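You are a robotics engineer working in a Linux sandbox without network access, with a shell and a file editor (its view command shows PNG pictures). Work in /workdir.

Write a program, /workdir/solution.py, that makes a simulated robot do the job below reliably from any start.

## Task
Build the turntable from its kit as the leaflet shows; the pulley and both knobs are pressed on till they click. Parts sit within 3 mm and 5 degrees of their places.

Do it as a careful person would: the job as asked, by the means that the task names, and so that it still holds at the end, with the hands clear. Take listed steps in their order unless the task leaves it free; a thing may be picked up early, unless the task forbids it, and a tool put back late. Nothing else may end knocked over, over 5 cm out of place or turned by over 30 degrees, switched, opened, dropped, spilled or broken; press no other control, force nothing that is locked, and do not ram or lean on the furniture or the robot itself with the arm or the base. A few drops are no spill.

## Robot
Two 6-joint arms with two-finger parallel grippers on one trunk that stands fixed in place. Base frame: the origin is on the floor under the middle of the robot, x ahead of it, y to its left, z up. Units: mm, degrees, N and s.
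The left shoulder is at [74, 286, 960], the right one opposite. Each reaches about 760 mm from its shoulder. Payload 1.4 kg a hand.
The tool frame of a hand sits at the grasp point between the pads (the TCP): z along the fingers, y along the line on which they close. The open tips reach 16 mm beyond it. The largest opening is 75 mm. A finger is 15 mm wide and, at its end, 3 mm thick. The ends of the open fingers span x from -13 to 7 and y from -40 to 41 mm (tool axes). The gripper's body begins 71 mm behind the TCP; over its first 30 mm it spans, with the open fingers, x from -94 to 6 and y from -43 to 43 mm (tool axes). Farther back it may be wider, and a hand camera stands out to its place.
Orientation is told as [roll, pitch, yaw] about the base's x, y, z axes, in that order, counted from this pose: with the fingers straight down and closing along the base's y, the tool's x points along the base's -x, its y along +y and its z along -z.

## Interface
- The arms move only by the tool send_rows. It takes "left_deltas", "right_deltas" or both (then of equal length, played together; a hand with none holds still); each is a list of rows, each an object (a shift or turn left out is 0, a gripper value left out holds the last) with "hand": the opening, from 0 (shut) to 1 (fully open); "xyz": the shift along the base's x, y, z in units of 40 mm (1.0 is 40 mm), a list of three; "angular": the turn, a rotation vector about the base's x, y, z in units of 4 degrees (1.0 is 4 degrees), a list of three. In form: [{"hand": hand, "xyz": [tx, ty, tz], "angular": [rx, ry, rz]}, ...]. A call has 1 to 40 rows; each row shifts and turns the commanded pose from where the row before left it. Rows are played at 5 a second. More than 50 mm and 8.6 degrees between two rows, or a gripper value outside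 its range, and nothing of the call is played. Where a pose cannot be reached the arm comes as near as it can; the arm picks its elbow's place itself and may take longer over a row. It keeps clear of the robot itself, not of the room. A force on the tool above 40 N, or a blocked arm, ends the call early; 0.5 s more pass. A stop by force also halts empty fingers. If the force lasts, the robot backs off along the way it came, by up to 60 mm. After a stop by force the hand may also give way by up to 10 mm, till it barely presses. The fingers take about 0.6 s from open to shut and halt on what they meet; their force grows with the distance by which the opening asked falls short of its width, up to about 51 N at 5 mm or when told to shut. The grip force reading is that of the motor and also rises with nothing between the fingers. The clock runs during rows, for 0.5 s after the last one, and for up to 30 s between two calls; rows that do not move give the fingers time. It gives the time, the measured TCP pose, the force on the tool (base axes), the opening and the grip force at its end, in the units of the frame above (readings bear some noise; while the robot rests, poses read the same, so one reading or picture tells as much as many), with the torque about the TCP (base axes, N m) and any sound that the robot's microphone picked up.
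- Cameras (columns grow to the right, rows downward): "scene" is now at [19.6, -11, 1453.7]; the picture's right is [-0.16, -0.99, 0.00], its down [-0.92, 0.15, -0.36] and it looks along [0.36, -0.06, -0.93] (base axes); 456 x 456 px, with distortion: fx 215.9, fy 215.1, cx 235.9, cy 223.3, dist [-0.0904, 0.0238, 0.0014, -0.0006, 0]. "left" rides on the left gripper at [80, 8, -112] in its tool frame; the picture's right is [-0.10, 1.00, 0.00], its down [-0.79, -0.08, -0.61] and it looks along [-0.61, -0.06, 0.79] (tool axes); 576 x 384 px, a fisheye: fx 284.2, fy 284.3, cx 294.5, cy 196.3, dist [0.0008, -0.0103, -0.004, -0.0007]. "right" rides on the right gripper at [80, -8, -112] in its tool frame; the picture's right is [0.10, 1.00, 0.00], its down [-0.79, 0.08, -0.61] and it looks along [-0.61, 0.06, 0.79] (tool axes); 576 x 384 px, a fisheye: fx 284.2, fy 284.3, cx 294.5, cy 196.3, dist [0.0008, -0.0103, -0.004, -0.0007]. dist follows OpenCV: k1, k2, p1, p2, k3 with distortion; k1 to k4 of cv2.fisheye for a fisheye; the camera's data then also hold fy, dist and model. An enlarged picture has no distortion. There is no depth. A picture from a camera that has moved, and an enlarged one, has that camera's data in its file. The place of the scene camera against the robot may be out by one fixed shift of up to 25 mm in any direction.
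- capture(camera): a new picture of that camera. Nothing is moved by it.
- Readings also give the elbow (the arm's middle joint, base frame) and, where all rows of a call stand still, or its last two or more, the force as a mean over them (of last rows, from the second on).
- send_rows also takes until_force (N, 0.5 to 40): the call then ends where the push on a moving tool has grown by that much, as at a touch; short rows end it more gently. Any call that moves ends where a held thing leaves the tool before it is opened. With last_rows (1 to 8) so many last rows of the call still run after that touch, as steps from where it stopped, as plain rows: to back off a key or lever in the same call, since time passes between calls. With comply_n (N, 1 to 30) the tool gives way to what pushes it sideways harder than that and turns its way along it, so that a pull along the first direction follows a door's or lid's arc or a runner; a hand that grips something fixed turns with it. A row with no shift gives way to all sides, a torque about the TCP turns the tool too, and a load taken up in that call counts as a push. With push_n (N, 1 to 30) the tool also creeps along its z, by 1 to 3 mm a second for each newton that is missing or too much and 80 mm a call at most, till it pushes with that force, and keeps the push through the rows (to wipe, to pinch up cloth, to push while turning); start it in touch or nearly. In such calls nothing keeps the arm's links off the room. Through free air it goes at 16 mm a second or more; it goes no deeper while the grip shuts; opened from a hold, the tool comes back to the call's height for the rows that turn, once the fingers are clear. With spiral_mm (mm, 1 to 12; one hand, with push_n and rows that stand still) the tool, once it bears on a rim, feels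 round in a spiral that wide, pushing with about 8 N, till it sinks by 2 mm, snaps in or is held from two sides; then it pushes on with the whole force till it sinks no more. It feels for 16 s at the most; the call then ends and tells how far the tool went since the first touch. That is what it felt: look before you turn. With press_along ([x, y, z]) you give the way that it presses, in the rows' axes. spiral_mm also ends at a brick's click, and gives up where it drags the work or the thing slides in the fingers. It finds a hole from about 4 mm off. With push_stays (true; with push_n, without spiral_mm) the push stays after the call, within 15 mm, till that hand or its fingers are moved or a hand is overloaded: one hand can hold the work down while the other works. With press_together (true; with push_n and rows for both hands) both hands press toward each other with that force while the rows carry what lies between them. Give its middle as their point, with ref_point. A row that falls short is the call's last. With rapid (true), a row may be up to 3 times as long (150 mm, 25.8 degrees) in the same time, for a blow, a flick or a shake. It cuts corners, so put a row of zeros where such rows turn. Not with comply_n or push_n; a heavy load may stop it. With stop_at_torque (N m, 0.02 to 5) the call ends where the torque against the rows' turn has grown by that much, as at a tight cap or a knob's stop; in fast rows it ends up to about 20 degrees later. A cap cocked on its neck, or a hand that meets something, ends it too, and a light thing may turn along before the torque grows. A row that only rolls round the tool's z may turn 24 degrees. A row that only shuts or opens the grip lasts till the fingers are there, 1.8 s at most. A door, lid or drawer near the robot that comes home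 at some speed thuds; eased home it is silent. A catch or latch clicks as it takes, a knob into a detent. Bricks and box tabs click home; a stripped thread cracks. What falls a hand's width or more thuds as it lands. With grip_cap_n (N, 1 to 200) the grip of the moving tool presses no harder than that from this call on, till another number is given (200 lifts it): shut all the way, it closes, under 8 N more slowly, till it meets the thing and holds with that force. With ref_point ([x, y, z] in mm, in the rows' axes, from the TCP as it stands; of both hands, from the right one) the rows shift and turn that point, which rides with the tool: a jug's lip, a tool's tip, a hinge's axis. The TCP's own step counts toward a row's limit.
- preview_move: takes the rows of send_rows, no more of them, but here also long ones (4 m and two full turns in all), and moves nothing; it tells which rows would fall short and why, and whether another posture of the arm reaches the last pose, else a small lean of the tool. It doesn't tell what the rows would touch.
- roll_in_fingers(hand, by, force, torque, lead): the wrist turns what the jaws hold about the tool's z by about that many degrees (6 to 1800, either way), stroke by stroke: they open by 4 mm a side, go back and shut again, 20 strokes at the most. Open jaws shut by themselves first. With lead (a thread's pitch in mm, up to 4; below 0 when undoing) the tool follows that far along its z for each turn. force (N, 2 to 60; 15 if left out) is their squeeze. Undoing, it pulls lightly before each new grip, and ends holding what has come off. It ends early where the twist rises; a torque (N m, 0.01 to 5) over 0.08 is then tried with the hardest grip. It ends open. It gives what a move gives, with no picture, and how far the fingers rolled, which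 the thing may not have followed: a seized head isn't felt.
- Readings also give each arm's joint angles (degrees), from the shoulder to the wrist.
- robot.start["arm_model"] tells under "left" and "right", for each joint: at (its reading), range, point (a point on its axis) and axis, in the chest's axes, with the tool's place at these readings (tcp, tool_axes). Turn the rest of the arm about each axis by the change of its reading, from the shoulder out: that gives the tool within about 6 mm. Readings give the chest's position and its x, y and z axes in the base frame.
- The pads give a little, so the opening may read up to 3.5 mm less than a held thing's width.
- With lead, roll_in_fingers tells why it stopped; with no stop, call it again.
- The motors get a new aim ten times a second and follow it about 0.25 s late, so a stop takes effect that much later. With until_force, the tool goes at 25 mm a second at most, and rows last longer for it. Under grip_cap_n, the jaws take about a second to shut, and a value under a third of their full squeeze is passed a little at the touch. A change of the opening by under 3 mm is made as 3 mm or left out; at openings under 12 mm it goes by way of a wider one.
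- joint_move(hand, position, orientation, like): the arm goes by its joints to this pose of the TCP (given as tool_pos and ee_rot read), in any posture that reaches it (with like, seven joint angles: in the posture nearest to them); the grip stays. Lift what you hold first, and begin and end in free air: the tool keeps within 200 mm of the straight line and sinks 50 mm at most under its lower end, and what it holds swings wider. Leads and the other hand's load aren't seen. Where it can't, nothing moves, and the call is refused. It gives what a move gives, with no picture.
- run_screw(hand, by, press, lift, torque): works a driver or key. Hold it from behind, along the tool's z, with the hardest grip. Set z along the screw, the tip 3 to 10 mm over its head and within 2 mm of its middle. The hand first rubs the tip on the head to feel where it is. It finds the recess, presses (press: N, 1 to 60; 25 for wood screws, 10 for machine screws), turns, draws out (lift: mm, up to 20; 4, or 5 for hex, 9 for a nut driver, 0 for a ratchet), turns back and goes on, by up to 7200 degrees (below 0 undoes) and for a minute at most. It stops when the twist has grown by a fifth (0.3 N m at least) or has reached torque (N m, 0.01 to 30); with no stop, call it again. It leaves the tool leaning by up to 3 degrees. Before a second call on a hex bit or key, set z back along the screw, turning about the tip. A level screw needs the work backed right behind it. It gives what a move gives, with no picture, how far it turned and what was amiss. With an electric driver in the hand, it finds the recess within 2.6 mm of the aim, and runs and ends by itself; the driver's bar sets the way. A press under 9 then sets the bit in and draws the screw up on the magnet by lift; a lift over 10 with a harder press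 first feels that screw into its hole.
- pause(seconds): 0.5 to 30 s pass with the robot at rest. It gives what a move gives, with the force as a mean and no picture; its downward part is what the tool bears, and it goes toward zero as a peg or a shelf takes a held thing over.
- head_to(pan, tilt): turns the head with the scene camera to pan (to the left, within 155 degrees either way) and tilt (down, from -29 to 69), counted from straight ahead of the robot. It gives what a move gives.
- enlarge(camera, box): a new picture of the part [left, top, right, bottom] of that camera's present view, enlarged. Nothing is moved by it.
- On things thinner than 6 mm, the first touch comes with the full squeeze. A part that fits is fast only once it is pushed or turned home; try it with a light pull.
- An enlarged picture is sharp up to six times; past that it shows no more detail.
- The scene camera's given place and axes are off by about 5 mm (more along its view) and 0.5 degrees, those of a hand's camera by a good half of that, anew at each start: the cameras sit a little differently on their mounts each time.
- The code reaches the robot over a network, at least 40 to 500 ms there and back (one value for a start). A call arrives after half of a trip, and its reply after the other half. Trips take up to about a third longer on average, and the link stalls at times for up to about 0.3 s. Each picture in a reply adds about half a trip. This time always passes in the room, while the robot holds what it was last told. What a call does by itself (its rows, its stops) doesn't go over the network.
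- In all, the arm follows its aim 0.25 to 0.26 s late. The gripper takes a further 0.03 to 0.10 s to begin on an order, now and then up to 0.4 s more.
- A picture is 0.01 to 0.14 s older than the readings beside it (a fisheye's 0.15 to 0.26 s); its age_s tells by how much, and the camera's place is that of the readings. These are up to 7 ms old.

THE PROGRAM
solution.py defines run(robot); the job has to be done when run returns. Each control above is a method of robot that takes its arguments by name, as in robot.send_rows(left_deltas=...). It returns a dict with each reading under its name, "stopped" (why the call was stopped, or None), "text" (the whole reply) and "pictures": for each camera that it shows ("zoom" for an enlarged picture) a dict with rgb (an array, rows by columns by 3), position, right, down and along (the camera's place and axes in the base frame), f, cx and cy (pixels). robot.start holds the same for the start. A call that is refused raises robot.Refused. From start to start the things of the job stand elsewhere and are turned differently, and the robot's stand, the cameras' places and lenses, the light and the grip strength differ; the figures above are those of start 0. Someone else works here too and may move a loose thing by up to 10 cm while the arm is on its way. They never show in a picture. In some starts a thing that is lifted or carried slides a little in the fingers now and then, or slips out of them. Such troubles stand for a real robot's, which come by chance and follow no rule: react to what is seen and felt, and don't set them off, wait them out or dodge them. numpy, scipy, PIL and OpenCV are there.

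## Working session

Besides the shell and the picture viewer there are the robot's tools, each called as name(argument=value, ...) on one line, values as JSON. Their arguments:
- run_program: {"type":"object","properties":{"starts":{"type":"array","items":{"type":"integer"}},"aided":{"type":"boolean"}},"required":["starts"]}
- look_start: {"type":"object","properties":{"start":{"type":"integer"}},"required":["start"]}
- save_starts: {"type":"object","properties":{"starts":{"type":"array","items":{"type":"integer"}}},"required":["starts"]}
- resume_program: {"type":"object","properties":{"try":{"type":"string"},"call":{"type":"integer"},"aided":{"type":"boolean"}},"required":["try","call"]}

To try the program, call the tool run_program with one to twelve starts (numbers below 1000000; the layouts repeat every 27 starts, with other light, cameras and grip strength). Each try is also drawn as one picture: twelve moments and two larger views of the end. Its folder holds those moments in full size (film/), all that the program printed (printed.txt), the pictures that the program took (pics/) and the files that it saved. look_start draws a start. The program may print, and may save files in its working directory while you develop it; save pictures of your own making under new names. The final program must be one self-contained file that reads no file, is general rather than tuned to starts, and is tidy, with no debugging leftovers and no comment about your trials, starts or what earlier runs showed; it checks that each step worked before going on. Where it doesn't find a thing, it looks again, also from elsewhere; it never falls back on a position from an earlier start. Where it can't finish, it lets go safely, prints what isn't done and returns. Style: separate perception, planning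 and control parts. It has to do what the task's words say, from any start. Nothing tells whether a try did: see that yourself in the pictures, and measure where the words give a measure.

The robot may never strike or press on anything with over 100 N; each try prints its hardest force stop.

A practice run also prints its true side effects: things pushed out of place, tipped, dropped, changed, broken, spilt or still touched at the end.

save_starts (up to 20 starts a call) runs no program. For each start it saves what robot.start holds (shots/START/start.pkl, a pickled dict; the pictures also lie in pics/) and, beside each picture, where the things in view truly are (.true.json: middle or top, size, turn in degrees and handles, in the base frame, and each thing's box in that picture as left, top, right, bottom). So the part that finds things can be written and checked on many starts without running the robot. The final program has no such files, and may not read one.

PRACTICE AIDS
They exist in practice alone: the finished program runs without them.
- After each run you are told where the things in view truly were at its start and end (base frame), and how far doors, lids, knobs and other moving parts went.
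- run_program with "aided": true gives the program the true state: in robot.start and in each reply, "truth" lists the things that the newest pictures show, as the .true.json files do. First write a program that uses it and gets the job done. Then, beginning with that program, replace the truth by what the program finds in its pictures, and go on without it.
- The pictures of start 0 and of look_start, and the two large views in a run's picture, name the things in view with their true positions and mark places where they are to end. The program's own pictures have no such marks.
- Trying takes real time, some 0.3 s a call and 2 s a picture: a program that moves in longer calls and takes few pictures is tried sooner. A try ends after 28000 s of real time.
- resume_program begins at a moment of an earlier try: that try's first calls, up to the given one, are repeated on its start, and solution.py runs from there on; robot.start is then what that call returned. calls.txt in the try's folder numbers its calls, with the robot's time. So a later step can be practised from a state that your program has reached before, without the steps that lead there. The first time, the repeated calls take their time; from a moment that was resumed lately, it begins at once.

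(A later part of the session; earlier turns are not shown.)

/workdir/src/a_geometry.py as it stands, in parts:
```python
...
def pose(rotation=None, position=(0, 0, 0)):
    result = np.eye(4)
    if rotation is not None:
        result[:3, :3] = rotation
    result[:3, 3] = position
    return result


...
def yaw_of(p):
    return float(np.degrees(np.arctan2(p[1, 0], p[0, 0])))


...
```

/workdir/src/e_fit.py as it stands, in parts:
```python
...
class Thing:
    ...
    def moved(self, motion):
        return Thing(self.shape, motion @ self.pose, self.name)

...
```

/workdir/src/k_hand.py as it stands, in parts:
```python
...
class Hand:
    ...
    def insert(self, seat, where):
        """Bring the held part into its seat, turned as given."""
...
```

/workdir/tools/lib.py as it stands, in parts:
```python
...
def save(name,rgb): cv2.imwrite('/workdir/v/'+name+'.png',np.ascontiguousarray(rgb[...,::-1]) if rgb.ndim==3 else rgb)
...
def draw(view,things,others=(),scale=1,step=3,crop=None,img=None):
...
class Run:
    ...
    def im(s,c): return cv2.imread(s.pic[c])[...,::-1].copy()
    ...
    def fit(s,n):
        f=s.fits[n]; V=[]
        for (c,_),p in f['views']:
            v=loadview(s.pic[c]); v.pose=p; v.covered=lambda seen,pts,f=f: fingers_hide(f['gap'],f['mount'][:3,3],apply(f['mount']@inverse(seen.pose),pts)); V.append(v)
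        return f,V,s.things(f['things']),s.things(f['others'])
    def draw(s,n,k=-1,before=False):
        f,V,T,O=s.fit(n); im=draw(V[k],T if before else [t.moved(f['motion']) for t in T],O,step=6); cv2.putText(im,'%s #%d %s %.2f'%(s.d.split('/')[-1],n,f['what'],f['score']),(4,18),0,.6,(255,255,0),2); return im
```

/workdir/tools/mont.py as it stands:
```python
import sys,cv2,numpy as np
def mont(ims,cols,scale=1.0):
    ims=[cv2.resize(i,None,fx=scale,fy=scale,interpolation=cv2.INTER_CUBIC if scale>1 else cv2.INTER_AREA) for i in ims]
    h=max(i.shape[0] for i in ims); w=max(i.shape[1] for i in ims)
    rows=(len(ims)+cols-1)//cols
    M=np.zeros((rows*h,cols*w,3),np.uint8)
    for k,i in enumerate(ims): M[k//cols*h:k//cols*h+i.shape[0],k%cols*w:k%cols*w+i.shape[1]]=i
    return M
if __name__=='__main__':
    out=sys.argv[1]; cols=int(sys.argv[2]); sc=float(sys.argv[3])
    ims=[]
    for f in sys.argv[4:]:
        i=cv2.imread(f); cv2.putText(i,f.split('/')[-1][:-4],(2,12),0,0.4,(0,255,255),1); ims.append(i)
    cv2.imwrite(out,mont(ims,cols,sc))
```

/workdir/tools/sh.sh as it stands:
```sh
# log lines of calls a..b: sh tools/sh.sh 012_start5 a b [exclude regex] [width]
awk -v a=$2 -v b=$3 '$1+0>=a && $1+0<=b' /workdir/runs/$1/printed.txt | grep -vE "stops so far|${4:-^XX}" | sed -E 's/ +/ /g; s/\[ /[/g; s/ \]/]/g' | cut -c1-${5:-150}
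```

View /workdir/v/a.png

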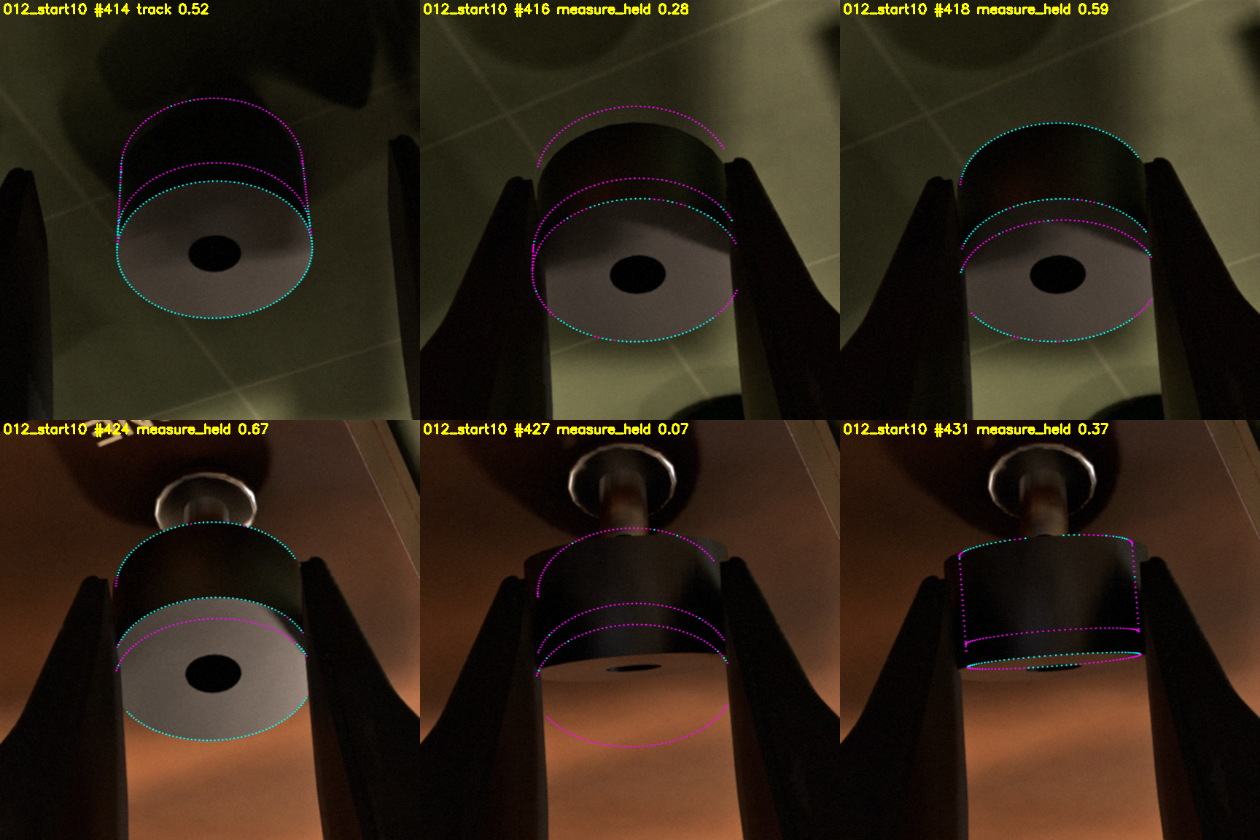

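```bash
cd /workdir && cat src/g_find.py; grep survey runs/012_start10/printed.txt | sed -E 's/ +/ /g; s/\[ /[/g' | cut -c1-520 | sed -n '1p;4,7p'
```

```text
# ============================================================================
# Perception: finding the board, the plinth and the parts
# ============================================================================

BOARD_HEIGHT = 759.0
TABLE_AREA = np.array([[-230.0, -495.0], [310.0, 495.0]])
FIXTURES = [Thing(BOARD, np.eye(4), "board"), Thing(HOLDERS, np.eye(4), "holders")]
TABLE = Thing(Shape([block((2000, 2000), TABLE_Z - 300, TABLE_Z, None), block(2 * BOARD_HALF, -300, 0, None)]),
              np.eye(4), "table")
BEYOND = Thing(Shape([block((400, 2000), TABLE_Z, 110, None, (490, 0))]), np.eye(4), "whatever stands further back")


def lattice(low, high, step, height=0.0):
    xs, ys = (np.arange(a, b + 1e-6, step) for a, b in zip(low, high))
    return np.stack(np.meshgrid(xs, ys, [height], indexing="ij"), -1)[:, :, 0]


def find_board(view):
    """Set the view's pose in the world by the green board; returns how well its edges fit."""
    step = 5.0
    view.pose = view.told
    grid = lattice((-50, -1000), (1150, 1000), step, BOARD_HEIGHT)
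    pixels = view.project(grid)
    red, green, blue = np.moveaxis(sample(view.tone, pixels), -1, 0)
    greenness = np.clip((green - red + 0.25) / 0.2, 0, 1) * (green > blue + 0.05) * view.holds(pixels)
    window = lattice((-350, -520), (350, 520), step)
    best = (-np.inf, None)
    for yaw in range(-15, 16, 3):
        out = (np.abs(window @ turn(Z, yaw))[..., :2] - BOARD_HALF).max(-1)
        kernel = ((out > -40) & (out < -6)).astype(np.float32) - ((out > -6) & (out < 25))
        merit = cv2.filter2D(greenness.astype(np.float32), -1, kernel, borderType=cv2.BORDER_CONSTANT)
        if merit.max() > best[0]:
            best = (merit.max(), pose(turn(Z, yaw), grid.reshape(-1, 3)[merit.argmax()]))
    view.pose = inverse(best[1]) @ view.told
    return locate_camera([view], FIXTURES[:1], spread(6, 0.5, 12, 2), np.zeros(3), step=3, tries=4000).score


def find_leaflet(view):
    """The leaflet that leans behind the board, by its white margin against the wood."""
    warmth = np.ascontiguousarray(view.tone[..., 0] - view.tone[..., 2])
    margins = []
    for half, low in ((207, 4), (214, -6)):
        points = [(0, side * half, z) for side in (-1, 1) for z in range(10, 80, 10)]
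        margins.append(apply(LEAFLET_LEAN, points + [(0, y, low) for y in range(-200, 201, 25)]))
    feet = lattice((BOARD_HALF[0], -250), (280, 250), 3, TABLE_Z + 2).reshape(-1, 3)
    best = (-np.inf, None)
    for yaw in np.arange(-7.5, 8, 1.5):
        inside, outside = (sample(warmth, view.project(feet[:, None] + m @ turn(Z, -yaw))) for m in margins)
        merit = np.clip(outside - inside, -0.3, 0.3).mean(1) - inside.mean(1)
        if merit.max() > best[0]:
            best = (merit.max(), pose(turn(Z, yaw), feet[merit.argmax()]))
    return Thing(LEAFLET, best[1], "leaflet")


def resting(shape, rotation, level=0.0):
    """The pose of a shape that is turned so, has its middle over the origin and touches that level."""
    middle = rotation @ shape.middle
    return pose(rotation, (-middle[0], -middle[1], level - (shape.skin @ rotation[2]).min()))


def standing_poses(kind):
    if kind == "plinth":
        return [pose(turn(Z, yaw)) for yaw in range(0, 180, 3)]
    yaws = {"platter": range(0, 90, 5), "rest": range(0, 180, 15), "tone arm": range(0, 360, 4)}.get(kind, [0])
    return [resting(SHAPES[kind], turn(Z, yaw)) for yaw in yaws]


def any_poses(kind):
    """Poses in which a part stands, leans on the board's edge, lies or stands on its head."""
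    poses = standing_poses(kind)
    if kind in ("platter", "mat"):
        return poses + [resting(SHAPES[kind], turn(Z, yaw) @ turn(Y, 8), TABLE_Z) for yaw in range(0, 360, 40)]
    if kind == "tone arm":
        tips = [turn(Y, roll) for roll in (-90, 60, 160)]
    elif kind == "rest":
        tips = [turn(X, 90), turn(Y, 90)]
    else:
        tips = [turn(Y, LYING_TILT.get(kind, 90))] + [turn(Y, 70 if kind == "spindle" else 95)] * (kind in LYING_TILT)
    rotations = [turn(Z, yaw) @ tip for tip in tips for yaw in range(0, 360, 8 if SHAPES[kind].radius > 30 else 18)]
    poses += [resting(SHAPES[kind], rotation) for rotation in rotations]
    if SHAPES[kind].radius < 30:
        poses += [resting(SHAPES[kind], turn(Z, yaw) @ turn(Y, tilt), TABLE_Z)
                  for tilt in (20, 35) for yaw in range(0, 360, 45)]
        poses.append(resting(SHAPES[kind], turn(X, 180)))
    return poses


def pose_doubt(thing, shift, tilt):
    """How far a thing may be off; round things need no turn about their axis."""
    return spread(shift, tilt, spin=tilt * (thing.name in SYMMETRY), axes=thing.pose[:3, :3])


def upended(thing):
    return thing.moved(turned_about(np.eye(4), turn(thing.pose[:3, 0], 180), thing.middle))


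def righted(thing):
    return thing.moved(turned_about(np.eye(4), align(thing.pose[:3, 2], Z), thing.middle))


def gap_under(thing, supports):
    points = apply(thing.pose, thing.shape.skin)
    return min(support.distance(points).min() for support in supports)


def overlap(a, b):
    """How deep two things would stand in each other."""
    if norm(a.middle - b.middle) > a.shape.radius + b.shape.radius:
        return 0.0
    depths = [-second.distance(apply(first.pose, first.shape.core)).min() for first, second in ((a, b), (b, a))]
    return max(depths)


@cache
def look_of(shape, bearing):
    """Edge points and then face points of a shape from far off, the edges' tangents and the faces' colours."""
    eye = shape.middle + 900 * unit(bearing)
    spacing = max(3.0, shape.radius / 16)
    points, tangents, _ = shape.edges(eye, spacing)
    apart = np.unique(np.floor(points / (0.8 * spacing)), axis=0, return_index=True)[1]
    inner, materials = shape.faces(eye, 16)
    return np.vstack([points[apart], inner]), tangents[apart], np.array([list(COLOURS).index(m) for m in materials])


class Search:
    """Looks for things all over a view whose pose is known."""

    def __init__(self, view, area=TABLE_AREA):
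        self.view, self.area = view, area
        self.free = np.ones((view.height, view.width), np.uint8)
        self.screens, self._layers = [], {}
        xx, xy, yy = np.moveaxis(view.steps, -1, 0)
        self.edges = []
        for angle in np.arange(8) * np.pi / 8:
            c, s = np.float32([np.cos(angle), np.sin(angle)])
            across = xx * (c * c) + xy * (2 * c * s) + yy * (s * s)
            power = np.maximum(across - 4 * (xx + yy - across), 0)
            self.edges.append((255 * power / (power + 1.5)).astype(np.uint8))
        pixels = view.project(lattice(20 - BOARD_HALF, BOARD_HALF - 20, 10))
        board = sample(view.tone, pixels[view.holds(pixels)]) if view.holds(pixels).any() else view.tone[0]
        greenness = board[:, 1] - board[:, 0]
        tone = view.tone - np.median(board[greenness > np.percentile(greenness, 90) - 0.1], 0)
        shades = (tone.mean(2), tone[..., 0] - tone[..., 1], tone[..., 1] - tone[..., 2])
        self.colours = {}
        for material, ranges in COLOURS.items():
            out = sum((np.clip(shade, *limits) - shade) ** 2 / np.float32(soft ** 2)
                      for shade, limits, soft in zip(shades, ranges, (0.3, 0.06, 0.08)))
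            self.colours[material] = (255 * np.exp(-out)).astype(np.uint8)
        self.colours["brass"] = np.maximum(self.colours["brass"], self.colours["gleaming brass"])

    def explain(self, thing):
        """Leave the part of the picture that a known thing takes up out of further scans."""
        if thing.name == "leaflet":
            self.screens = [thing]
            thing = thing.moved(pose(None, 50 * (thing.pose @ LEAFLET_LEAN)[:3, 2]))
        for solid in thing.shape.solids:
            corners = self.view.project(apply(thing.pose @ solid.frame, Shape.rim_points(solid)))
            if not any(hole.half[0] > 30 for hole in solid.holes):
                hull = cv2.convexHull(np.rint(np.clip(corners, -9999, 9999)).astype(np.int32))
                cv2.polylines(self.free, [hull], True, 0, 3)
                if solid.material not in ("wood", "cork"):
                    cv2.fillConvexPoly(self.free, hull, 0)
        self._layers = {}

    def layers(self, reach):
        """For each direction, how near an edge is, less what is common round there; then the colours."""
        if reach not in self._layers:
            disc = cv2.getStructuringElement(cv2.MORPH_ELLIPSE, (2 * reach + 1,) * 2)
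            near = [cv2.blur(cv2.dilate(edge * self.free, disc), (reach | 1,) * 2) for edge in self.edges]
            near = [cv2.addWeighted(n, 1, cv2.blur(n, (12 * reach + 1,) * 2), -0.8, 0) for n in near]
            self._layers[reach] = np.array(near + [colour * self.free for colour in self.colours.values()])
        return self._layers[reach]

    def scan(self, shape, poses, count):
        """The places where the shape, shifted about in one of the poses, matches best."""
        view, found = self.view, []
        slack = max(1.8, 0.04 * shape.radius)
        size = min(50 * slack, 0.3 * view.eye[2])
        cell = np.float32(lattice((-size / 2,) * 2, (size / 2,) * 2, 1.1 * slack).reshape(-1, 3))
        busy = cv2.blur((np.max(self.edges, 0) > 200) * self.free * np.float32(1), (41, 41))
        layers = self.layers(int(np.ceil(0.7 * slack * view.focal[0] / view.eye[2])))
        for centre in lattice(self.area[0] + size / 2, self.area[1] + size / 2, size).reshape(-1, 3):
            middles = view.project(centre + cell + apply(poses[0], shape.middle))
            shifts = cell[view.holds(middles) & ((sample(busy, middles) > 0.03) | (shape.radius > 120))]
            for screen in self.screens:
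                shifts = shifts[~screen.hides(view.eye, centre + shifts, 0)]
            for where in poses if len(shifts) else ():
                where = shifted(where, centre)
                pixels, slopes, layer, weights = self._pattern(shape, where)
                column, row = (np.int32(np.clip(shifts[:, :2] @ slopes[..., k] + pixels[:, k], 0, limit - 1))
                               for k, limit in enumerate((view.width, view.height)))
                merits = layers.take((layer * view.height + row) * view.width + column) @ weights
                for _ in range(2):
                    best = merits.argmax()
                    found.append((merits[best], shifted(where, shifts[best])))
                    merits[np.abs(shifts - shifts[best]).max(1) < 8 * slack] = 0
        kept = []
        for _, where in sorted(found, key=lambda entry: -entry[0])[:40 * count]:
            if sum(norm(apply(where, shape.middle) - apply(k, shape.middle)) < 8 * slack for k in kept) < 1 + count // 5:
                kept.append(where)
        return kept[:count]

    def _pattern(self, shape, where):
        """Points to look at, the layer to look in for each, and their weights."""
        bearing = np.rint(5 * unit((self.view.eye - where[:3, 3]) @ where[:3, :3] - shape.middle))
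        points, tangents, colours = look_of(shape, tuple(bearing))
        points, count = apply(where, points), len(tangents)
        pixels, *nudged = self.view.project(points + np.array([[0 * X], [X], [Y], [Z]]))
        slopes = np.array(nudged) - pixels
        runs = np.einsum("na,ank->nk", tangents @ where[:3, :3].T, slopes[:, :count])
        layer = np.concatenate([np.rint(np.arctan2(runs[:, 0], -runs[:, 1]) * 8 / np.pi) % 8, colours + 8])
        weights = np.where(layer < 8, 0.75 / count, 0.25 / len(colours))
        return np.float32(pixels + 0.5), np.float32(slopes[:2]), np.int32(layer), np.float32(weights)

    def likeness(self, thing, others):
        """How well the colours in the picture suit the thing, from 0 to 1."""
        points, materials = thing.shape.faces(apply(inverse(thing.pose), self.view.eye), 120)
        points, materials = apply(thing.pose, points), np.array(materials)
        shown = ~np.any([other.hides(self.view.eye, points, 0) for other in others], 0)
        kinds, counts = np.unique(materials[shown], return_counts=True)
        shares = [sample(self.colours[kind], self.view.project(points[shown & (materials == kind)])).mean()
                  / (130 if kind in MIRRORING else 200) for kind in kinds]
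        return np.minimum(shares, 1) @ np.sqrt(counts) / max(np.sqrt(counts).sum(), 1)

    def land(self, thing, supports):
        """Move a thing along the line of sight till it rests on something."""
        ray = unit(thing.middle - self.view.eye)
        thing = thing.moved(pose(None, ray * (110 - thing.middle[2]) / ray[2]))
        start = thing
        for support in (supports, supports[:1]):
            thing = start
            for _ in range(12):
                thing = thing.moved(pose(None, ray * gap_under(thing, support)))
            under = thing.middle * (1, 1, 0) + Z * apply(thing.pose, thing.shape.skin)[:, 2].min()
            if min(s.distance(under) for s in support) < 3:
                break
        return thing

    def weigh(self, thing, known, refuted):
        """Fit a guess closely; returns its merit, which is less where such a guess has failed, and the thing."""
        supports = [TABLE] + [k for k in known if k.name in ("plinth", "mat", "platter")]
        for shift, tilt in ((1.5, 100 / thing.shape.radius), (0.7, 50 / thing.shape.radius)):
            thing = self.land(thing, supports)
            doubt = pose_doubt(thing, shift * max(1, thing.shape.radius / 50), tilt)
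            ray = unit(thing.middle - self.view.eye)
            doubt[:3] -= np.outer(ray, ray) @ doubt[:3]
            fit = Fit([self.view], [thing], doubt, known, tries=500, step=2.5)
            thing = thing.moved(fit.motion)
        in_view = self.view.holds(self.view.project(apply(thing.pose, thing.shape.skin))).mean()
        on_table = np.all((thing.middle[:2] > TABLE_AREA[0]) & (thing.middle[:2] < TABLE_AREA[1]))
        if on_table * in_view * fit.count < max(15, 0.4 * len(Outline(self.view, [thing], step=2.5).points)):
            return 0.0, thing
        own = sample(self.free, fit.outlines[0].pixels).mean()
        usual = 0.92 + 0.08 * thing.pose[2, 2]
        merit = fit.score * usual * min(1, 0.5 + 0.7 * own) * (0.45 + 0.55 * self.likeness(thing, known))
        failures = [norm(wrong.middle - thing.middle) < 15 for wrong in refuted if wrong.name == thing.name]
        return merit - 0.03 * len(failures) - 0.1 * sum(failures), thing

    def plinth(self, last=None, fitted=()):
        """The plinth; the parts that were fitted to it where it last stood hide some of it."""
        deck = Shape([block(DECK_SIZE, 10, DECK_Z, "wood", rims=TOP)])
        guesses = [shifted(where @ pose(turn(Z, yaw)), shift * X)
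                   for where, yaw, shift in product(self.scan(deck, standing_poses("plinth"), 2), (0, 180), (0, 16))]
        best = (0.45, None)
        for where in guesses + ([last.pose] if last else []):
            thing = Thing(PLINTH, where, "plinth")
            for doubt in (spread(6, 0, 0, 1.5), spread(2, 0, 0, 0.7)):
                covers = [part.moved(thing.pose @ inverse(last.pose)) for part in fitted]
                fit = Fit([self.view], [thing], doubt, covers, tries=1000, step=2.5)
                thing = thing.moved(fit.motion)
            best = max(best, (fit.score, thing), key=lambda entry: entry[0])
        print("   plinth", round(best[0], 2))  # DEV
        return best[1]

    def parts(self, kinds, known, guesses=(), refuted=()):
        """As many as can be found of the listed parts, standing ones first."""
        known, wanted, found = list(known), list(kinds), []
        weighed = [self.weigh(guess, known, refuted) for guess in guesses]
        for poses, count, enough in ((standing_poses, 3, 0.62), (any_poses, 12, 0.45)):
            for thing in known[1:]:
                self.explain(thing)
            for kind in sorted(set(wanted)):
                places = self.scan(SHAPES[kind], poses(kind), count + wanted.count(kind) - 1)
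                weighed += [self.weigh(Thing(SHAPES[kind], where, kind), known, refuted) for where in places]
            self.weighed = weighed  # DEV
            for merit, thing in sorted(weighed, key=lambda entry: -entry[0] - 0.001 * entry[1].shape.radius):
                if merit > enough and thing.name in wanted and all(overlap(thing, k) < 2.5 for k in known[2:]):
                    wanted.remove(thing.name)
                    thing.merit = merit  # DEV
                    thing.seen_from = self.view.eye
                    known.append(thing)
                    found.append(thing)
        return found
 14 8 survey True 17s [-20. -0.1 0. ] t0.0 -90.0 mat [124 331 8] t0 0.87; platter [-90 300 7] t0 0.86; bearing [-150 -318 15] t1 0.83; idler [-57 -199 6] t1 0.81; ring [-145 -182 8] t2 0.80; knob [-176 -262 8] t1 0.79; rest [15 -270 34] t1 0.72; tone arm [101 -303 12] t1 0.64; weight [-136 -420 13] t1 0.72; motor [148 4 23] t0 0.69; spindle [-55 -306 34] t1 0.68; knob [173 -156 8] t1 0.65; pulley [46 -403 10] t11 0.65; pillar [274 -294 5] t90 0.71 MISSING []
 459 761 survey True 26s [-19.8 0.2 0. ] t0.0 -90.0 mat [124 331 8] t0 0.88; platter [-90 300 7] t0 0.86; knob [-144 -182 11] t26 0.85; idler [-57 -199 6] t1 0.81; knob [-176 -262 8] t1 0.79; tone arm [101 -303 13] t2 0.66; rest [15 -271 34] t1 0.72; weight [-136 -420 13] t1 0.72; pillar [274 -294 5] t90 0.67; pulley [-161 208 9] t3 0.69; ring [172 -157 8] t6 0.55 MISSING []
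 566 945 survey True 21s [-19.9 0.1 0. ] t0.0 -90.0 mat [124 331 8] t0 0.87; platter [-90 300 7] t0 0.86; ring [-49 406 7] t0 0.86; idler [-57 -199 6] t1 0.82; knob [-176 -262 8] t1 0.78; tone arm [101 -304 12] t2 0.67; rest [15 -271 34] t1 0.73; weight [-136 -420 13] t2 0.72; pillar [274 -294 5] t90 0.68; knob [173 -156 8] t1 0.70 MISSING []
```

```bash
cd /workdir && sh tools/sh.sh 012_start5 145 290 "first touch|loc " 130 | grep -v "^[0-9 ]*track" | head -40; grep -m1 survey runs/012_start5/printed.txt | sed -E 's/ +/ /g; s/\[ /[/g' | cut -c1-600
```

```text
 146 198 check spindle True #111 0.84/276 [0.5 0.6 -0.5] 0.4
 146 198 leg pulley right [7.5 -0. 20.1] ax[-35. 0.] lean 21 cost 3.2 b 0 0.1s
 146 198 leg pulley right [7.5 -0. 20.1] ax[-35. 0.] lean 21 cost 3.2 b 0 0.1s
 149 206 inspect True #113 0.81,0.81,0.81,0.81/171 pulley [11.6 -449.2 -9.] t0.0
 149 206 leg pulley right [6.1 -0. 21.4] ax[-40. 0.] lean 40 cost 6.7 b 0 0.1s
 152 214 inspect True #118 0.82,0.82,0.82/193 pulley [10.7 -447.5 -9.] t0.0
 152 214 leg pulley right [-3.9 -0. 22.3] ax[30. 0.] lean 30 cost 12.4 b 1 4.2s
 155 228 inspect True #122 0.89,0.93/159 pulley [12.2 -450.4 -14.8] t3.5
 155 228 leg pulley left [-8.5 -0. 12.6] ax[70. 0.] lean 70 cost inf b 1 0.2s
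 155 228 SETBACK the pulley can't be gripped where it seems to be
 169 241 survey True 13s [-19.9 -0. 0.] t0.0 -90.0 platter [-94 358 8] t0 0.87; mat [98 371 8] t0 0.83; idler [-27 -381 6] t1 0.89
 169 241 leg pulley right [6.5 -0. 20.8] ax[-30. 0.] lean 24 cost 4.3 b 0 0.1s
 169 241 leg pulley right [6.5 -0. 20.8] ax[-30. 0.] lean 24 cost 4.3 b 0 0.1s
 172 265 inspect False #125 0.27,0.19/193 pulley [8.5 -446. 3.8] t30.4
 172 265 SETBACK the pulley isn't where it was seen
 186 276 survey True 23s [-19.8 0.1 0.] t0.0 -90.0 platter [-94 358 7] t0 0.86; mat [98 371 8] t0 0.84; idler [-27 -381 6] t0 0.89
 189 310 SEARCH [106. -75. 26.] 1s MISSING ['pulley']
 193 329 SEARCH [142. 81. 26.] 1s MISSING ['pulley']
 197 348 SEARCH [4. -381. 6.] 2s pulley [13 -448 2] t13 0.47 MISSING []
 197 348 leg pulley right [6.5 0. 20.8] ax[-30. 0.] lean 28 cost 4.4 b 0 0.1s
 197 348 leg pulley right [6.5 0. 20.8] ax[-30. 0.] lean 28 cost 4.4 b 0 0.2s
 200 358 inspect True #131 0.86,0.86,0.86,0.87/162 pulley [11.5 -449.3 -9.] t0.0
 200 358 leg pulley right [6.1 -0. 21.4] ax[-40. 0.] lean 40 cost 6.8 b 0 0.1s
 204 369 inspect True #136 0.82,0.83,0.82/193 pulley [10.6 -447.5 -9.] t0.0
 204 369 leg pulley right [-3.9 -0. 22.3] ax[30. 0.] lean 30 cost 12.4 b 1 7.7s
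 207 387 inspect True #140 0.90,0.90,0.82/172 pulley [11.3 -448.9 -9.] t0.0
 207 387 leg pulley right [6.1 -0. 21.4] ax[-40. 0.] lean 40 cost 6.7 b 1 0.1s
 210 397 inspect True #144 0.82,0.82,0.81/193 pulley [10.6 -447.5 -9.] t0.0
 210 397 leg pulley right [-3.9 -0. 22.3] ax[30. 0.] lean 30 cost 12.4 b 1 0.2s
 210 397 SETBACK the pulley looks different from each side
 224 408 survey True 15s [-20. 0. 0.] t0.0 -90.0 platter [-94 358 7] t0 0.86; mat [98 371 8] t0 0.84; idler [-27 -381 6] t1 0.89; 
 227 431 SEARCH [-2. -159. 26.] 2s MISSING ['pulley']
 231 445 SEARCH [124. -267. 6.] 2s MISSING ['pulley']
 235 460 SEARCH [-74. 381. 6.] 2s MISSING ['pulley']
 239 474 SEARCH [-110. -27. 26.] 2s MISSING ['pulley']
 243 490 SEARCH [-158. -183. 26.] 1s MISSING ['pulley']
 246 496 SEARCH [202. -417. 6.] 2s MISSING ['pulley']
 249 505 SEARCH [-20. 105. 26.] 1s MISSING ['pulley']
 253 522 SEARCH [214. 237. 6.] 1s MISSING ['pulley']
 257 534 SEARCH [-152. -411. 6.] 1s MISSING ['pulley']
 14 11 survey True 17s [-20. 0. 0.] t0.0 -90.0 platter [-94 358 7] t0 0.86; mat [98 371 8] t0 0.84; idler [-27 -381 6] t1 0.87; bearing [-61 -193 15] t1 0.86; tone arm [101 -303 13] t1 0.71; pillar [-182 21 37] t1 0.76; weight [-127 -316 14] t2 0.73; knob [54 -369 8] t1 0.74; rest [16 -270 34] t1 0.72; knob [-95 -248 8] t1 0.72; spindle [-107 -436 34] t1 0.67; motor [156 -158 23] t1 0.68; ring [154 -301 7] t1 0.72; pulley [6 -443 8] t15 0.49 MISSING []
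```

```bash
cd /workdir && cat > /tmp/v.py <<'E'
import sys; sys.path.insert(0,'/workdir/tools')
from lib import *
r=Run('012_start5')
def dr(n):
    f,V,T,O=r.fit(n); T=[t.moved(f['motion']) for t in T]; print(n,f['what'],f['score'],T[0].pose[:3,3],V[0].eye)
    return draw(V[-1],T+[o for o in O if o.name in('board',)],[],step=8)
ims=[dr(n) for n in (116,120,123)]+[r.draw(n) for n in (112,117,121)]
save('a',mont([cv2.resize(i,(int(i.shape[1]*400/i.shape[0]),400)) for i in ims],3))
E
python3 /tmp/v.py;  sh tools/sh.sh 012_start5 147 155 "leg" 130
```

```text
116 track 0.8081128451165622 [  11.63 -449.18   -9.  ] [ -78.05 -361.59  133.81]
120 track 0.815840287694745 [  10.69 -447.46   -9.  ] [ -30.32 -583.19   81.13]
123 track 0.9265640595689191 [  12.16 -450.38  -14.83] [   1.94 -439.15  183.39]
 148 206 loc #112 0.73/247 [5.7 -440.7 57.7] d [0. 0.4 0.3] 0.1 F [-0.3 -0.7 0.1] gap 43.7
 149 206 track True #115 0.81,0.81/171 [11.6 -449.2 -9.] t0.0 free [12.1 -449.8 -9.7] t0.8
 149 206 inspect True #113 0.81,0.81,0.81,0.81/171 pulley [11.6 -449.2 -9.] t0.0
 151 214 loc #117 0.42/718 [7.8 -455.1 46.5] d [0.5 2.8 -0.3] 0.6 F [-0.3 0.6 0.1] gap 25.9
 152 214 track True #119 0.82,0.82/193 [10.7 -447.5 -9.] t0.0 free [10.6 -447.6 -8.8] t0.4
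 152 214 inspect True #118 0.82,0.82,0.82/193 pulley [10.7 -447.5 -9.] t0.0
 154 228 loc #121 0.86/358 [11.6 -453.9 46.5] d [0.1 0.3 -1.9] 0.4 F [-1.5 0.7 0.1] gap 43.7
 155 228 track True #123 0.93/159 [12.2 -450.4 -14.8] t3.5 free [12.2 -450.4 -14.8] t3.5
 155 228 inspect True #122 0.89,0.93/159 pulley [12.2 -450.4 -14.8] t3.5
 155 228 SETBACK the pulley can't be gripped where it seems to be
```

View /workdir/v/a.png

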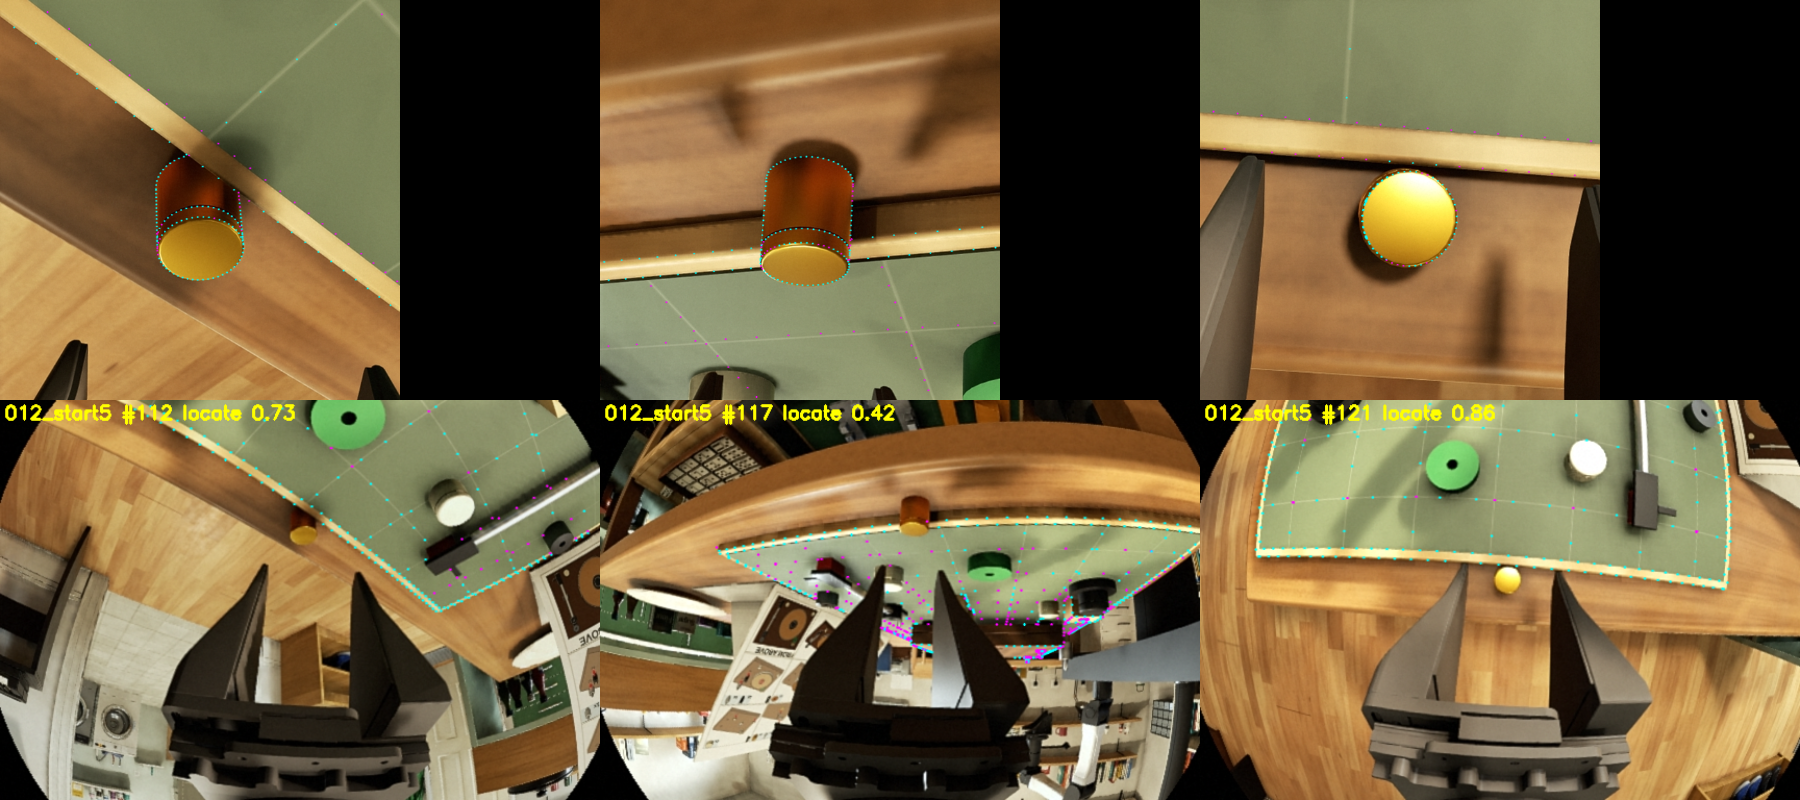

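```bash
cd /workdir && sh tools/sh.sh 012_start10 800 866 "first touch|loc " 140 | head -50
```

```text
 800 1303 seat #709 0.91/25 [-39.8 -107.7 22.] [0.2 0.2]
 803 1307 held #711 0.46,0.46,0.44,0.46,0.23,0.09/339 [0.1 0. 49.2] ax[-1.4 0.2] at [-41.5 -108.1 42.6] t0.9
 806 1310 held #718 0.45,0.45,0.24,0.44,0.21,0.26/437 [-0.6 0.1 48.4] ax[0.1 0.1] at [-40.5 -108.3 40.9] t0.8
 806 1310 lined [-0.7 -0.6 -1.6] [0.2 -0.8 -0.2] 2
 809 1314 held #725 0.41,0.41,0.30,0.33,0.19,0.13/355 [-0.3 -0.1 48.2] ax[0. 0.3] at [-39.6 -107.4 35.4] t0.4
 809 1314 lower to 12.5 at [0.3 0.3 13.4] [-0.2 -0.3 -0.6] F [-0.8 -0.9 -0.8] 
 812 1319 held #732 0.32,0.32,0.24,0.21,0.21,0.22/273 [-0.3 -0.1 48.2] ax[0. 0.3] at [-39. -107.5 21.4] t0.3
 812 1319 lower to -2.6 at [0.8 0.2 -0.6] [-0.2 -0.2 -0.2] F [-1.6 -0.5 -0.3] 
 817 1326 check rest True #739 0.73/358 [1. 0.7 -1.4] 0.5
 817 1326 leg pillar right [6.4 -0. 7.4] ax[-135. 0.] lean 46 cost 20.0 b 2 22.1s
 817 1326 leg pillar right [6.4 -0. 7.4] ax[-135. 0.] lean 46 cost 20.0 b 2 0.0s
 820 1355 track True #744 0.79/276 [238.6 -293.2 4.6] t89.5 free [238.6 -293.2 4.6] t89.5
 820 1355 inspect True #741 0.21,0.79,0.60,0.79/276 pillar [238.6 -293.2 4.6] t89.5
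 820 1355 leg pillar right [6.4 -0. 7.4] ax[-135. 0.] lean 46 cost 25.2 b 2 0.0s
 823 1358 track True #746 0.71/270 [238.8 -293.2 4.7] t89.5 free [238.8 -293.2 4.7] t89.5
 826 1362 track True #748 0.76/284 [238.8 -293.3 4.7] t89.5 free [238.8 -293.3 4.7] t89.5
 827 1365 grip 14.7 59.2 [5.6 -0. 6.7] ax[-134.8 0.1]
 830 1367 held #750 0.79,0.79/187 [5.7 0.2 6.3] ax[-135.2 -0.4] at [236.7 -293.1 24.8] t90.5
 830 1367 next [-101.1 -341.8 14.] t90.0 lean 45 False 0.1s
 831 1375 travel LACK 14.9
 833 1375 held #753 0.73,0.73/149 [5.6 0.2 6.5] ax[-135. -0.3] at [-100.8 -341.5 29.6] t89.8
 836 1379 held #756 0.73,0.73/148 [5.5 0.2 6.7] ax[-135. -0.2] at [-101.2 -341.8 17.2] t90.4
 839 1382 held #759 0.74,0.74/150 [5.5 0.2 6.7] ax[-135. -0.3] at [-100.9 -342.5 13.7] t90.0
 839 1382 lower to -1.5 at [0.2 -0.7 -0.3] [0. -0.1 -0.1] F [1.1 0.2 1.7] 
 844 1388 track True #765 0.76/274 [-100.5 -343. 13.8] t89.5 free [-100.5 -343. 13.8] t89.5
 844 1388 inspect True #762 0.28,0.76,0.55,0.76/274 pillar [-100.5 -343. 13.8] t89.5
 844 1388 leg pillar right [25.4 0. 27.3] ax[-55. 0.] lean 35 cost 5.1 b 0 0.1s
 844 1388 leg pillar right [25.4 0. 27.3] ax[-55. 0.] lean 35 cost 5.1 b 0 0.1s
 847 1396 track True #770 0.78/260 [-101.2 -341.6 14.5] t91.2 free [-101.2 -341.6 14.5] t91.2
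 847 1396 inspect True #767 0.17,0.78,0.55,0.78/260 pillar [-101.2 -341.6 14.5] t91.2
 847 1396 leg pillar right [33.8 -0. 29.] ax[-60. 0.] lean 31 cost 4.8 b 0 0.1s
 850 1399 track True #772 0.77/261 [-101.2 -341.6 14.4] t90.8 free [-101.2 -341.6 14.4] t90.8
 853 1402 track True #774 0.77/260 [-101.2 -341.7 14.4] t91.2 free [-101.2 -341.7 14.4] t91.2
 856 1405 track True #776 0.76/258 [-101.3 -341.6 14.4] t91.2 free [-101.3 -341.6 14.4] t91.2
 857 1408 grip 26.9 59.1 [35.4 -0.1 27.9] ax[-60.3 0.1]
 860 1410 held #778 0.73,0.73/223 [34.2 0.6 27.4] ax[-60.7 -0.5] at [-99.8 -342.6 35.6] t91.5
 860 1410 next [42. -108. 22.] t0.0 lean 61 True 0.0s
 862 1415 SETBACK the pillar slipped out of the fingers
 864 1420 SETBACK the right hand didn't get where it was to go
 865 1421 SETBACK the right hand didn't get where it was to go
 866 1422 SETBACK the right hand didn't get where it was to go
```

```bash
cd /workdir && cat > /tmp/v.py <<'E'
import sys; sys.path.insert(0,'/workdir/tools')
from lib import *
r=Run('012_start10')
g=lambda i:(255*(i/255.)**0.6).astype(np.uint8)
ims=[g(r.draw(n)) for n in (711,725,732,750,778)]+[r.im(829)]
save('a',mont([cv2.resize(i,(int(i.shape[1]*420/i.shape[0]),420)) for i in ims],3))
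for c in (144,861):
    n,k,rp=r.log[c]; print(c,n,len(list(k.values())[0]),r.log[c-3][2].get('clock'),rp['clock'],rp['stopped'],rp.get('heard'),rp['right_tool_pos'],rp['right_wrist_force'])
f,V,T,O=r.fit(750); print([ (o.name,o.pose[:3,3],yaw_of(o.pose)) for o in O if o.name=='leaflet'], f['hand'])
E
python3 /tmp/v.py
```

```text
144 send_rows 19 248.8 251.5 stopped in row 4 (left hand): the held thing left the tool; the commanded pose is now the measured one None [184.3, -540.4, 994.8] [-0.1, -0.5, -0.2]
861 send_rows 39 1409.8 1413.4 stopped in row 8 (right hand): the held thing left the tool; the commanded pose is now the measured one thud [402.8, -330.0, 881.5] [-0.3, -0.5, -0.9]
[('leaflet', array([202., -49.,  -7.]), 0.0)] [[  -0.71    0.03    0.71  236.23]
 [   0.15    0.98    0.1  -294.71]
 [  -0.69    0.17   -0.7    33.1 ]
 [   0.      0.      0.      1.  ]]
```

View /workdir/v/a.png

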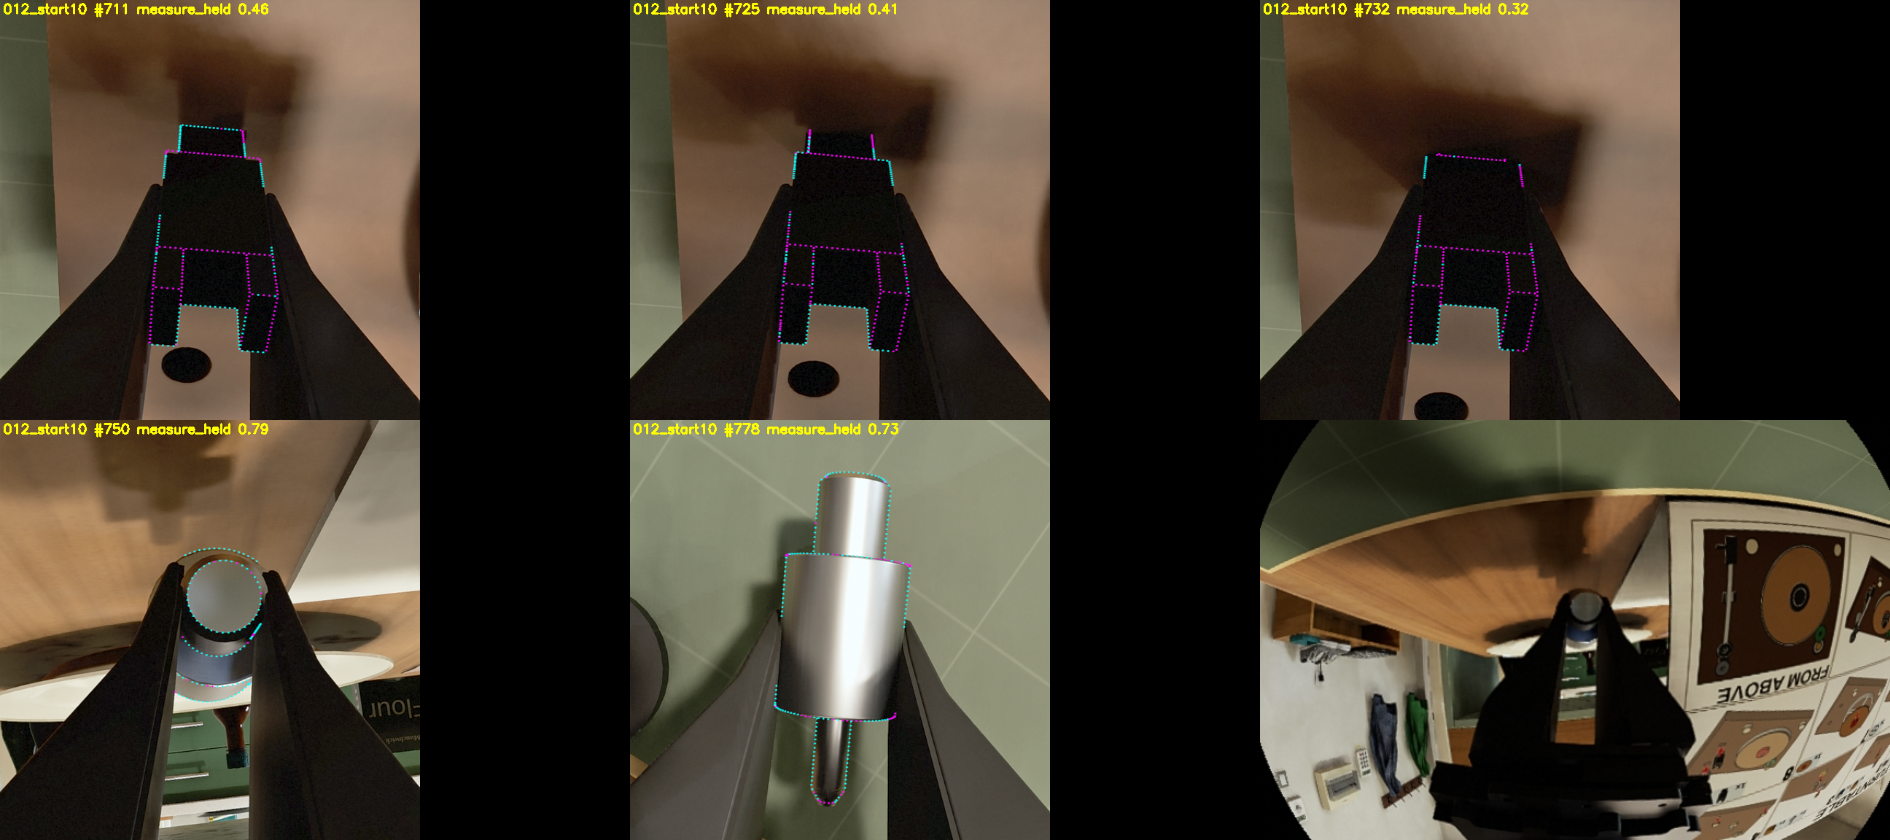

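```bash
cd /workdir && cp -r src bak/src_012 && sed -n 1,95p src/b_camera.py; head -13 src/a_geometry.py; cat tools/ed.py; python3 - <<'E'
import pickle
s=pickle.load(open('/workdir/shots/0/start.pkl','rb'))
print([j['range'] for j in s['arm_model']['right']['joints']] if 'joints' in s['arm_model']['right'] else s['arm_model']['right'].keys())
E
```

```text
# ============================================================================
# Perception: pictures
# ============================================================================

class View:
    """A picture with its lens, and the camera's pose as it is best known."""

    def __init__(self, picture):
        self.rgb = np.ascontiguousarray(picture["rgb"], dtype=np.uint8)
        self.height, self.width = self.rgb.shape[:2]
        self.focal = np.array([picture["f"], picture.get("fy", picture["f"])], float)
        self.centre = np.array([picture["cx"], picture["cy"]], float) - PIXEL_ORIGIN
        self.lens = picture.get("model")
        self.dist = np.array(picture.get("dist", [0] * 5), float)
        u, _, vt = np.linalg.svd(np.array([picture[k] for k in ("right", "down", "along")]).T)
        self.told = pose(u @ vt, picture["position"])
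        self.pose = self.told
        self.covered = None

    @property
    def eye(self):
        return self.pose[:3, 3]

    def pixels_of(self, local):
        """Pixels of points given in the camera's own axes."""
        x, y, z = local[..., 0], local[..., 1], local[..., 2]
        if self.lens == "fisheye":
            r = np.maximum(np.hypot(x, y), 1e-9)
            t = np.arctan2(r, z)
            s = np.minimum(t, 1.4) ** 2
            k = self.dist
            scale = t * (1 + s * (k[0] + s * (k[1] + s * (k[2] + s * k[3])))) / r
            x, y = x * scale, y * scale
        else:
            z = np.maximum(z, 1e-3)
            x, y = x / z, y / z
            if self.lens == "radial":
                k1, k2, p1, p2, k3 = self.dist
                s = x * x + y * y
                scale = 1 + s * (k1 + s * (k2 + s * k3))
                x, y = (x * scale + 2 * p1 * x * y + p2 * (s + 2 * x * x),
                        y * scale + 2 * p2 * x * y + p1 * (s + 2 * y * y))
        return np.stack([x, y], -1) * self.focal + self.centre

    def project(self, points):
        return self.pixels_of((np.asarray(points, float) - self.eye) @ self.pose[:3, :3])

    def rays(self, pixels):
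        """Directions of the lines of sight through pixels."""
        flat = (np.asarray(pixels, float) - self.centre) / self.focal
        if self.lens == "fisheye":
            r = np.maximum(np.linalg.norm(flat, axis=-1, keepdims=True), 1e-9)
            t, k = r, self.dist
            for _ in range(5):
                s = np.minimum(t, 1.4) ** 2
                t = r / (1 + s * (k[0] + s * (k[1] + s * (k[2] + s * k[3]))))
            local = np.concatenate([flat / r * np.sin(t), np.cos(t)], -1)
        else:
            if self.lens == "radial":
                flat = cv2.undistortPoints(flat.reshape(-1, 1, 2), np.eye(3), self.dist).reshape(flat.shape)
            local = unit(np.concatenate([flat, np.ones_like(flat[..., :1])], -1))
        return local @ self.pose[:3, :3].T

    def on_plane(self, pixels, height):
        rays = self.rays(pixels)
        return self.eye + rays * (height - self.eye[2]) / np.minimum(rays[..., 2:], -1e-3)

    def holds(self, pixels, border=2):
        return ((pixels[..., 0] >= border) & (pixels[..., 0] <= self.width - 1 - border)
                & (pixels[..., 1] >= border) & (pixels[..., 1] <= self.height - 1 - border))

    @cached_property
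    def tone(self):
        """Logarithmic colours: contrasts in them are the same in light and in shade."""
        return np.log(cv2.GaussianBlur(self.rgb.astype(np.float32), (0, 0), 0.8) + 16)

    @cached_property
    def steps(self):
        """The structure tensor of the colours, in units of the faintest edge that counts."""
        dx, dy = (cv2.Scharr(self.tone, -1, a, 1 - a, scale=1 / 32) for a in (1, 0))
        dx, dy = (cv2.transform(d, OPPONENT_COLOURS) for d in (dx, dy))
        tensor = np.dstack([cv2.transform(a * b, np.ones((1, 3))) for a, b in ((dx, dx), (dx, dy), (dy, dy))])
        grain = np.median(tensor[::4, ::4, 0] + tensor[::4, ::4, 2])
        return tensor / np.float32(0.02 ** 2 + 4 * min(grain, 0.015 ** 2))

    @cached_property
    def ridges(self):
        """How the brightness bends, in units of the faintest thin line that counts."""
        grey = self.tone.mean(2)
        return np.dstack([cv2.Sobel(grey, -1, a, 2 - a, scale=-0.25 / 0.012) for a in (2, 1, 0)])

    def edge_strength(self, pixels, normals, thin=False):
        """How strong an edge across the given normal is at each pixel; 1 is barely one."""
from collections import namedtuple
from functools import cache, cached_property
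from itertools import product

import cv2
import numpy as np
from scipy.spatial import ConvexHull
from scipy.spatial.transform import Rotation

# ============================================================================
# Geometry. A pose is a 4 x 4 matrix; lengths are in mm.
# ============================================================================

def sub(f,a,b,n=1):
    import glob
    f=glob.glob('/workdir/src/'+f+'_*.py')[0] if len(f)==1 else f
    s=open(f).read(); assert s.count(a)>=1,(f,a); assert n!=1 or s.count(a)==1,(f,a,s.count(a)); open(f,'w').write(s.replace(a,b))
def cut(f,a,b,new):
    import glob
    f=glob.glob('/workdir/src/'+f+'_*.py')[0] if len(f)==1 else f
    s=open(f).read(); i=s.index(a); j=s.index(b,i) if b else len(s); open(f,'w').write(s[:i]+new+s[j:])
dict_keys(['at', 'range', 'point', 'axis', 'slides', 'tcp', 'tool_axes'])
```

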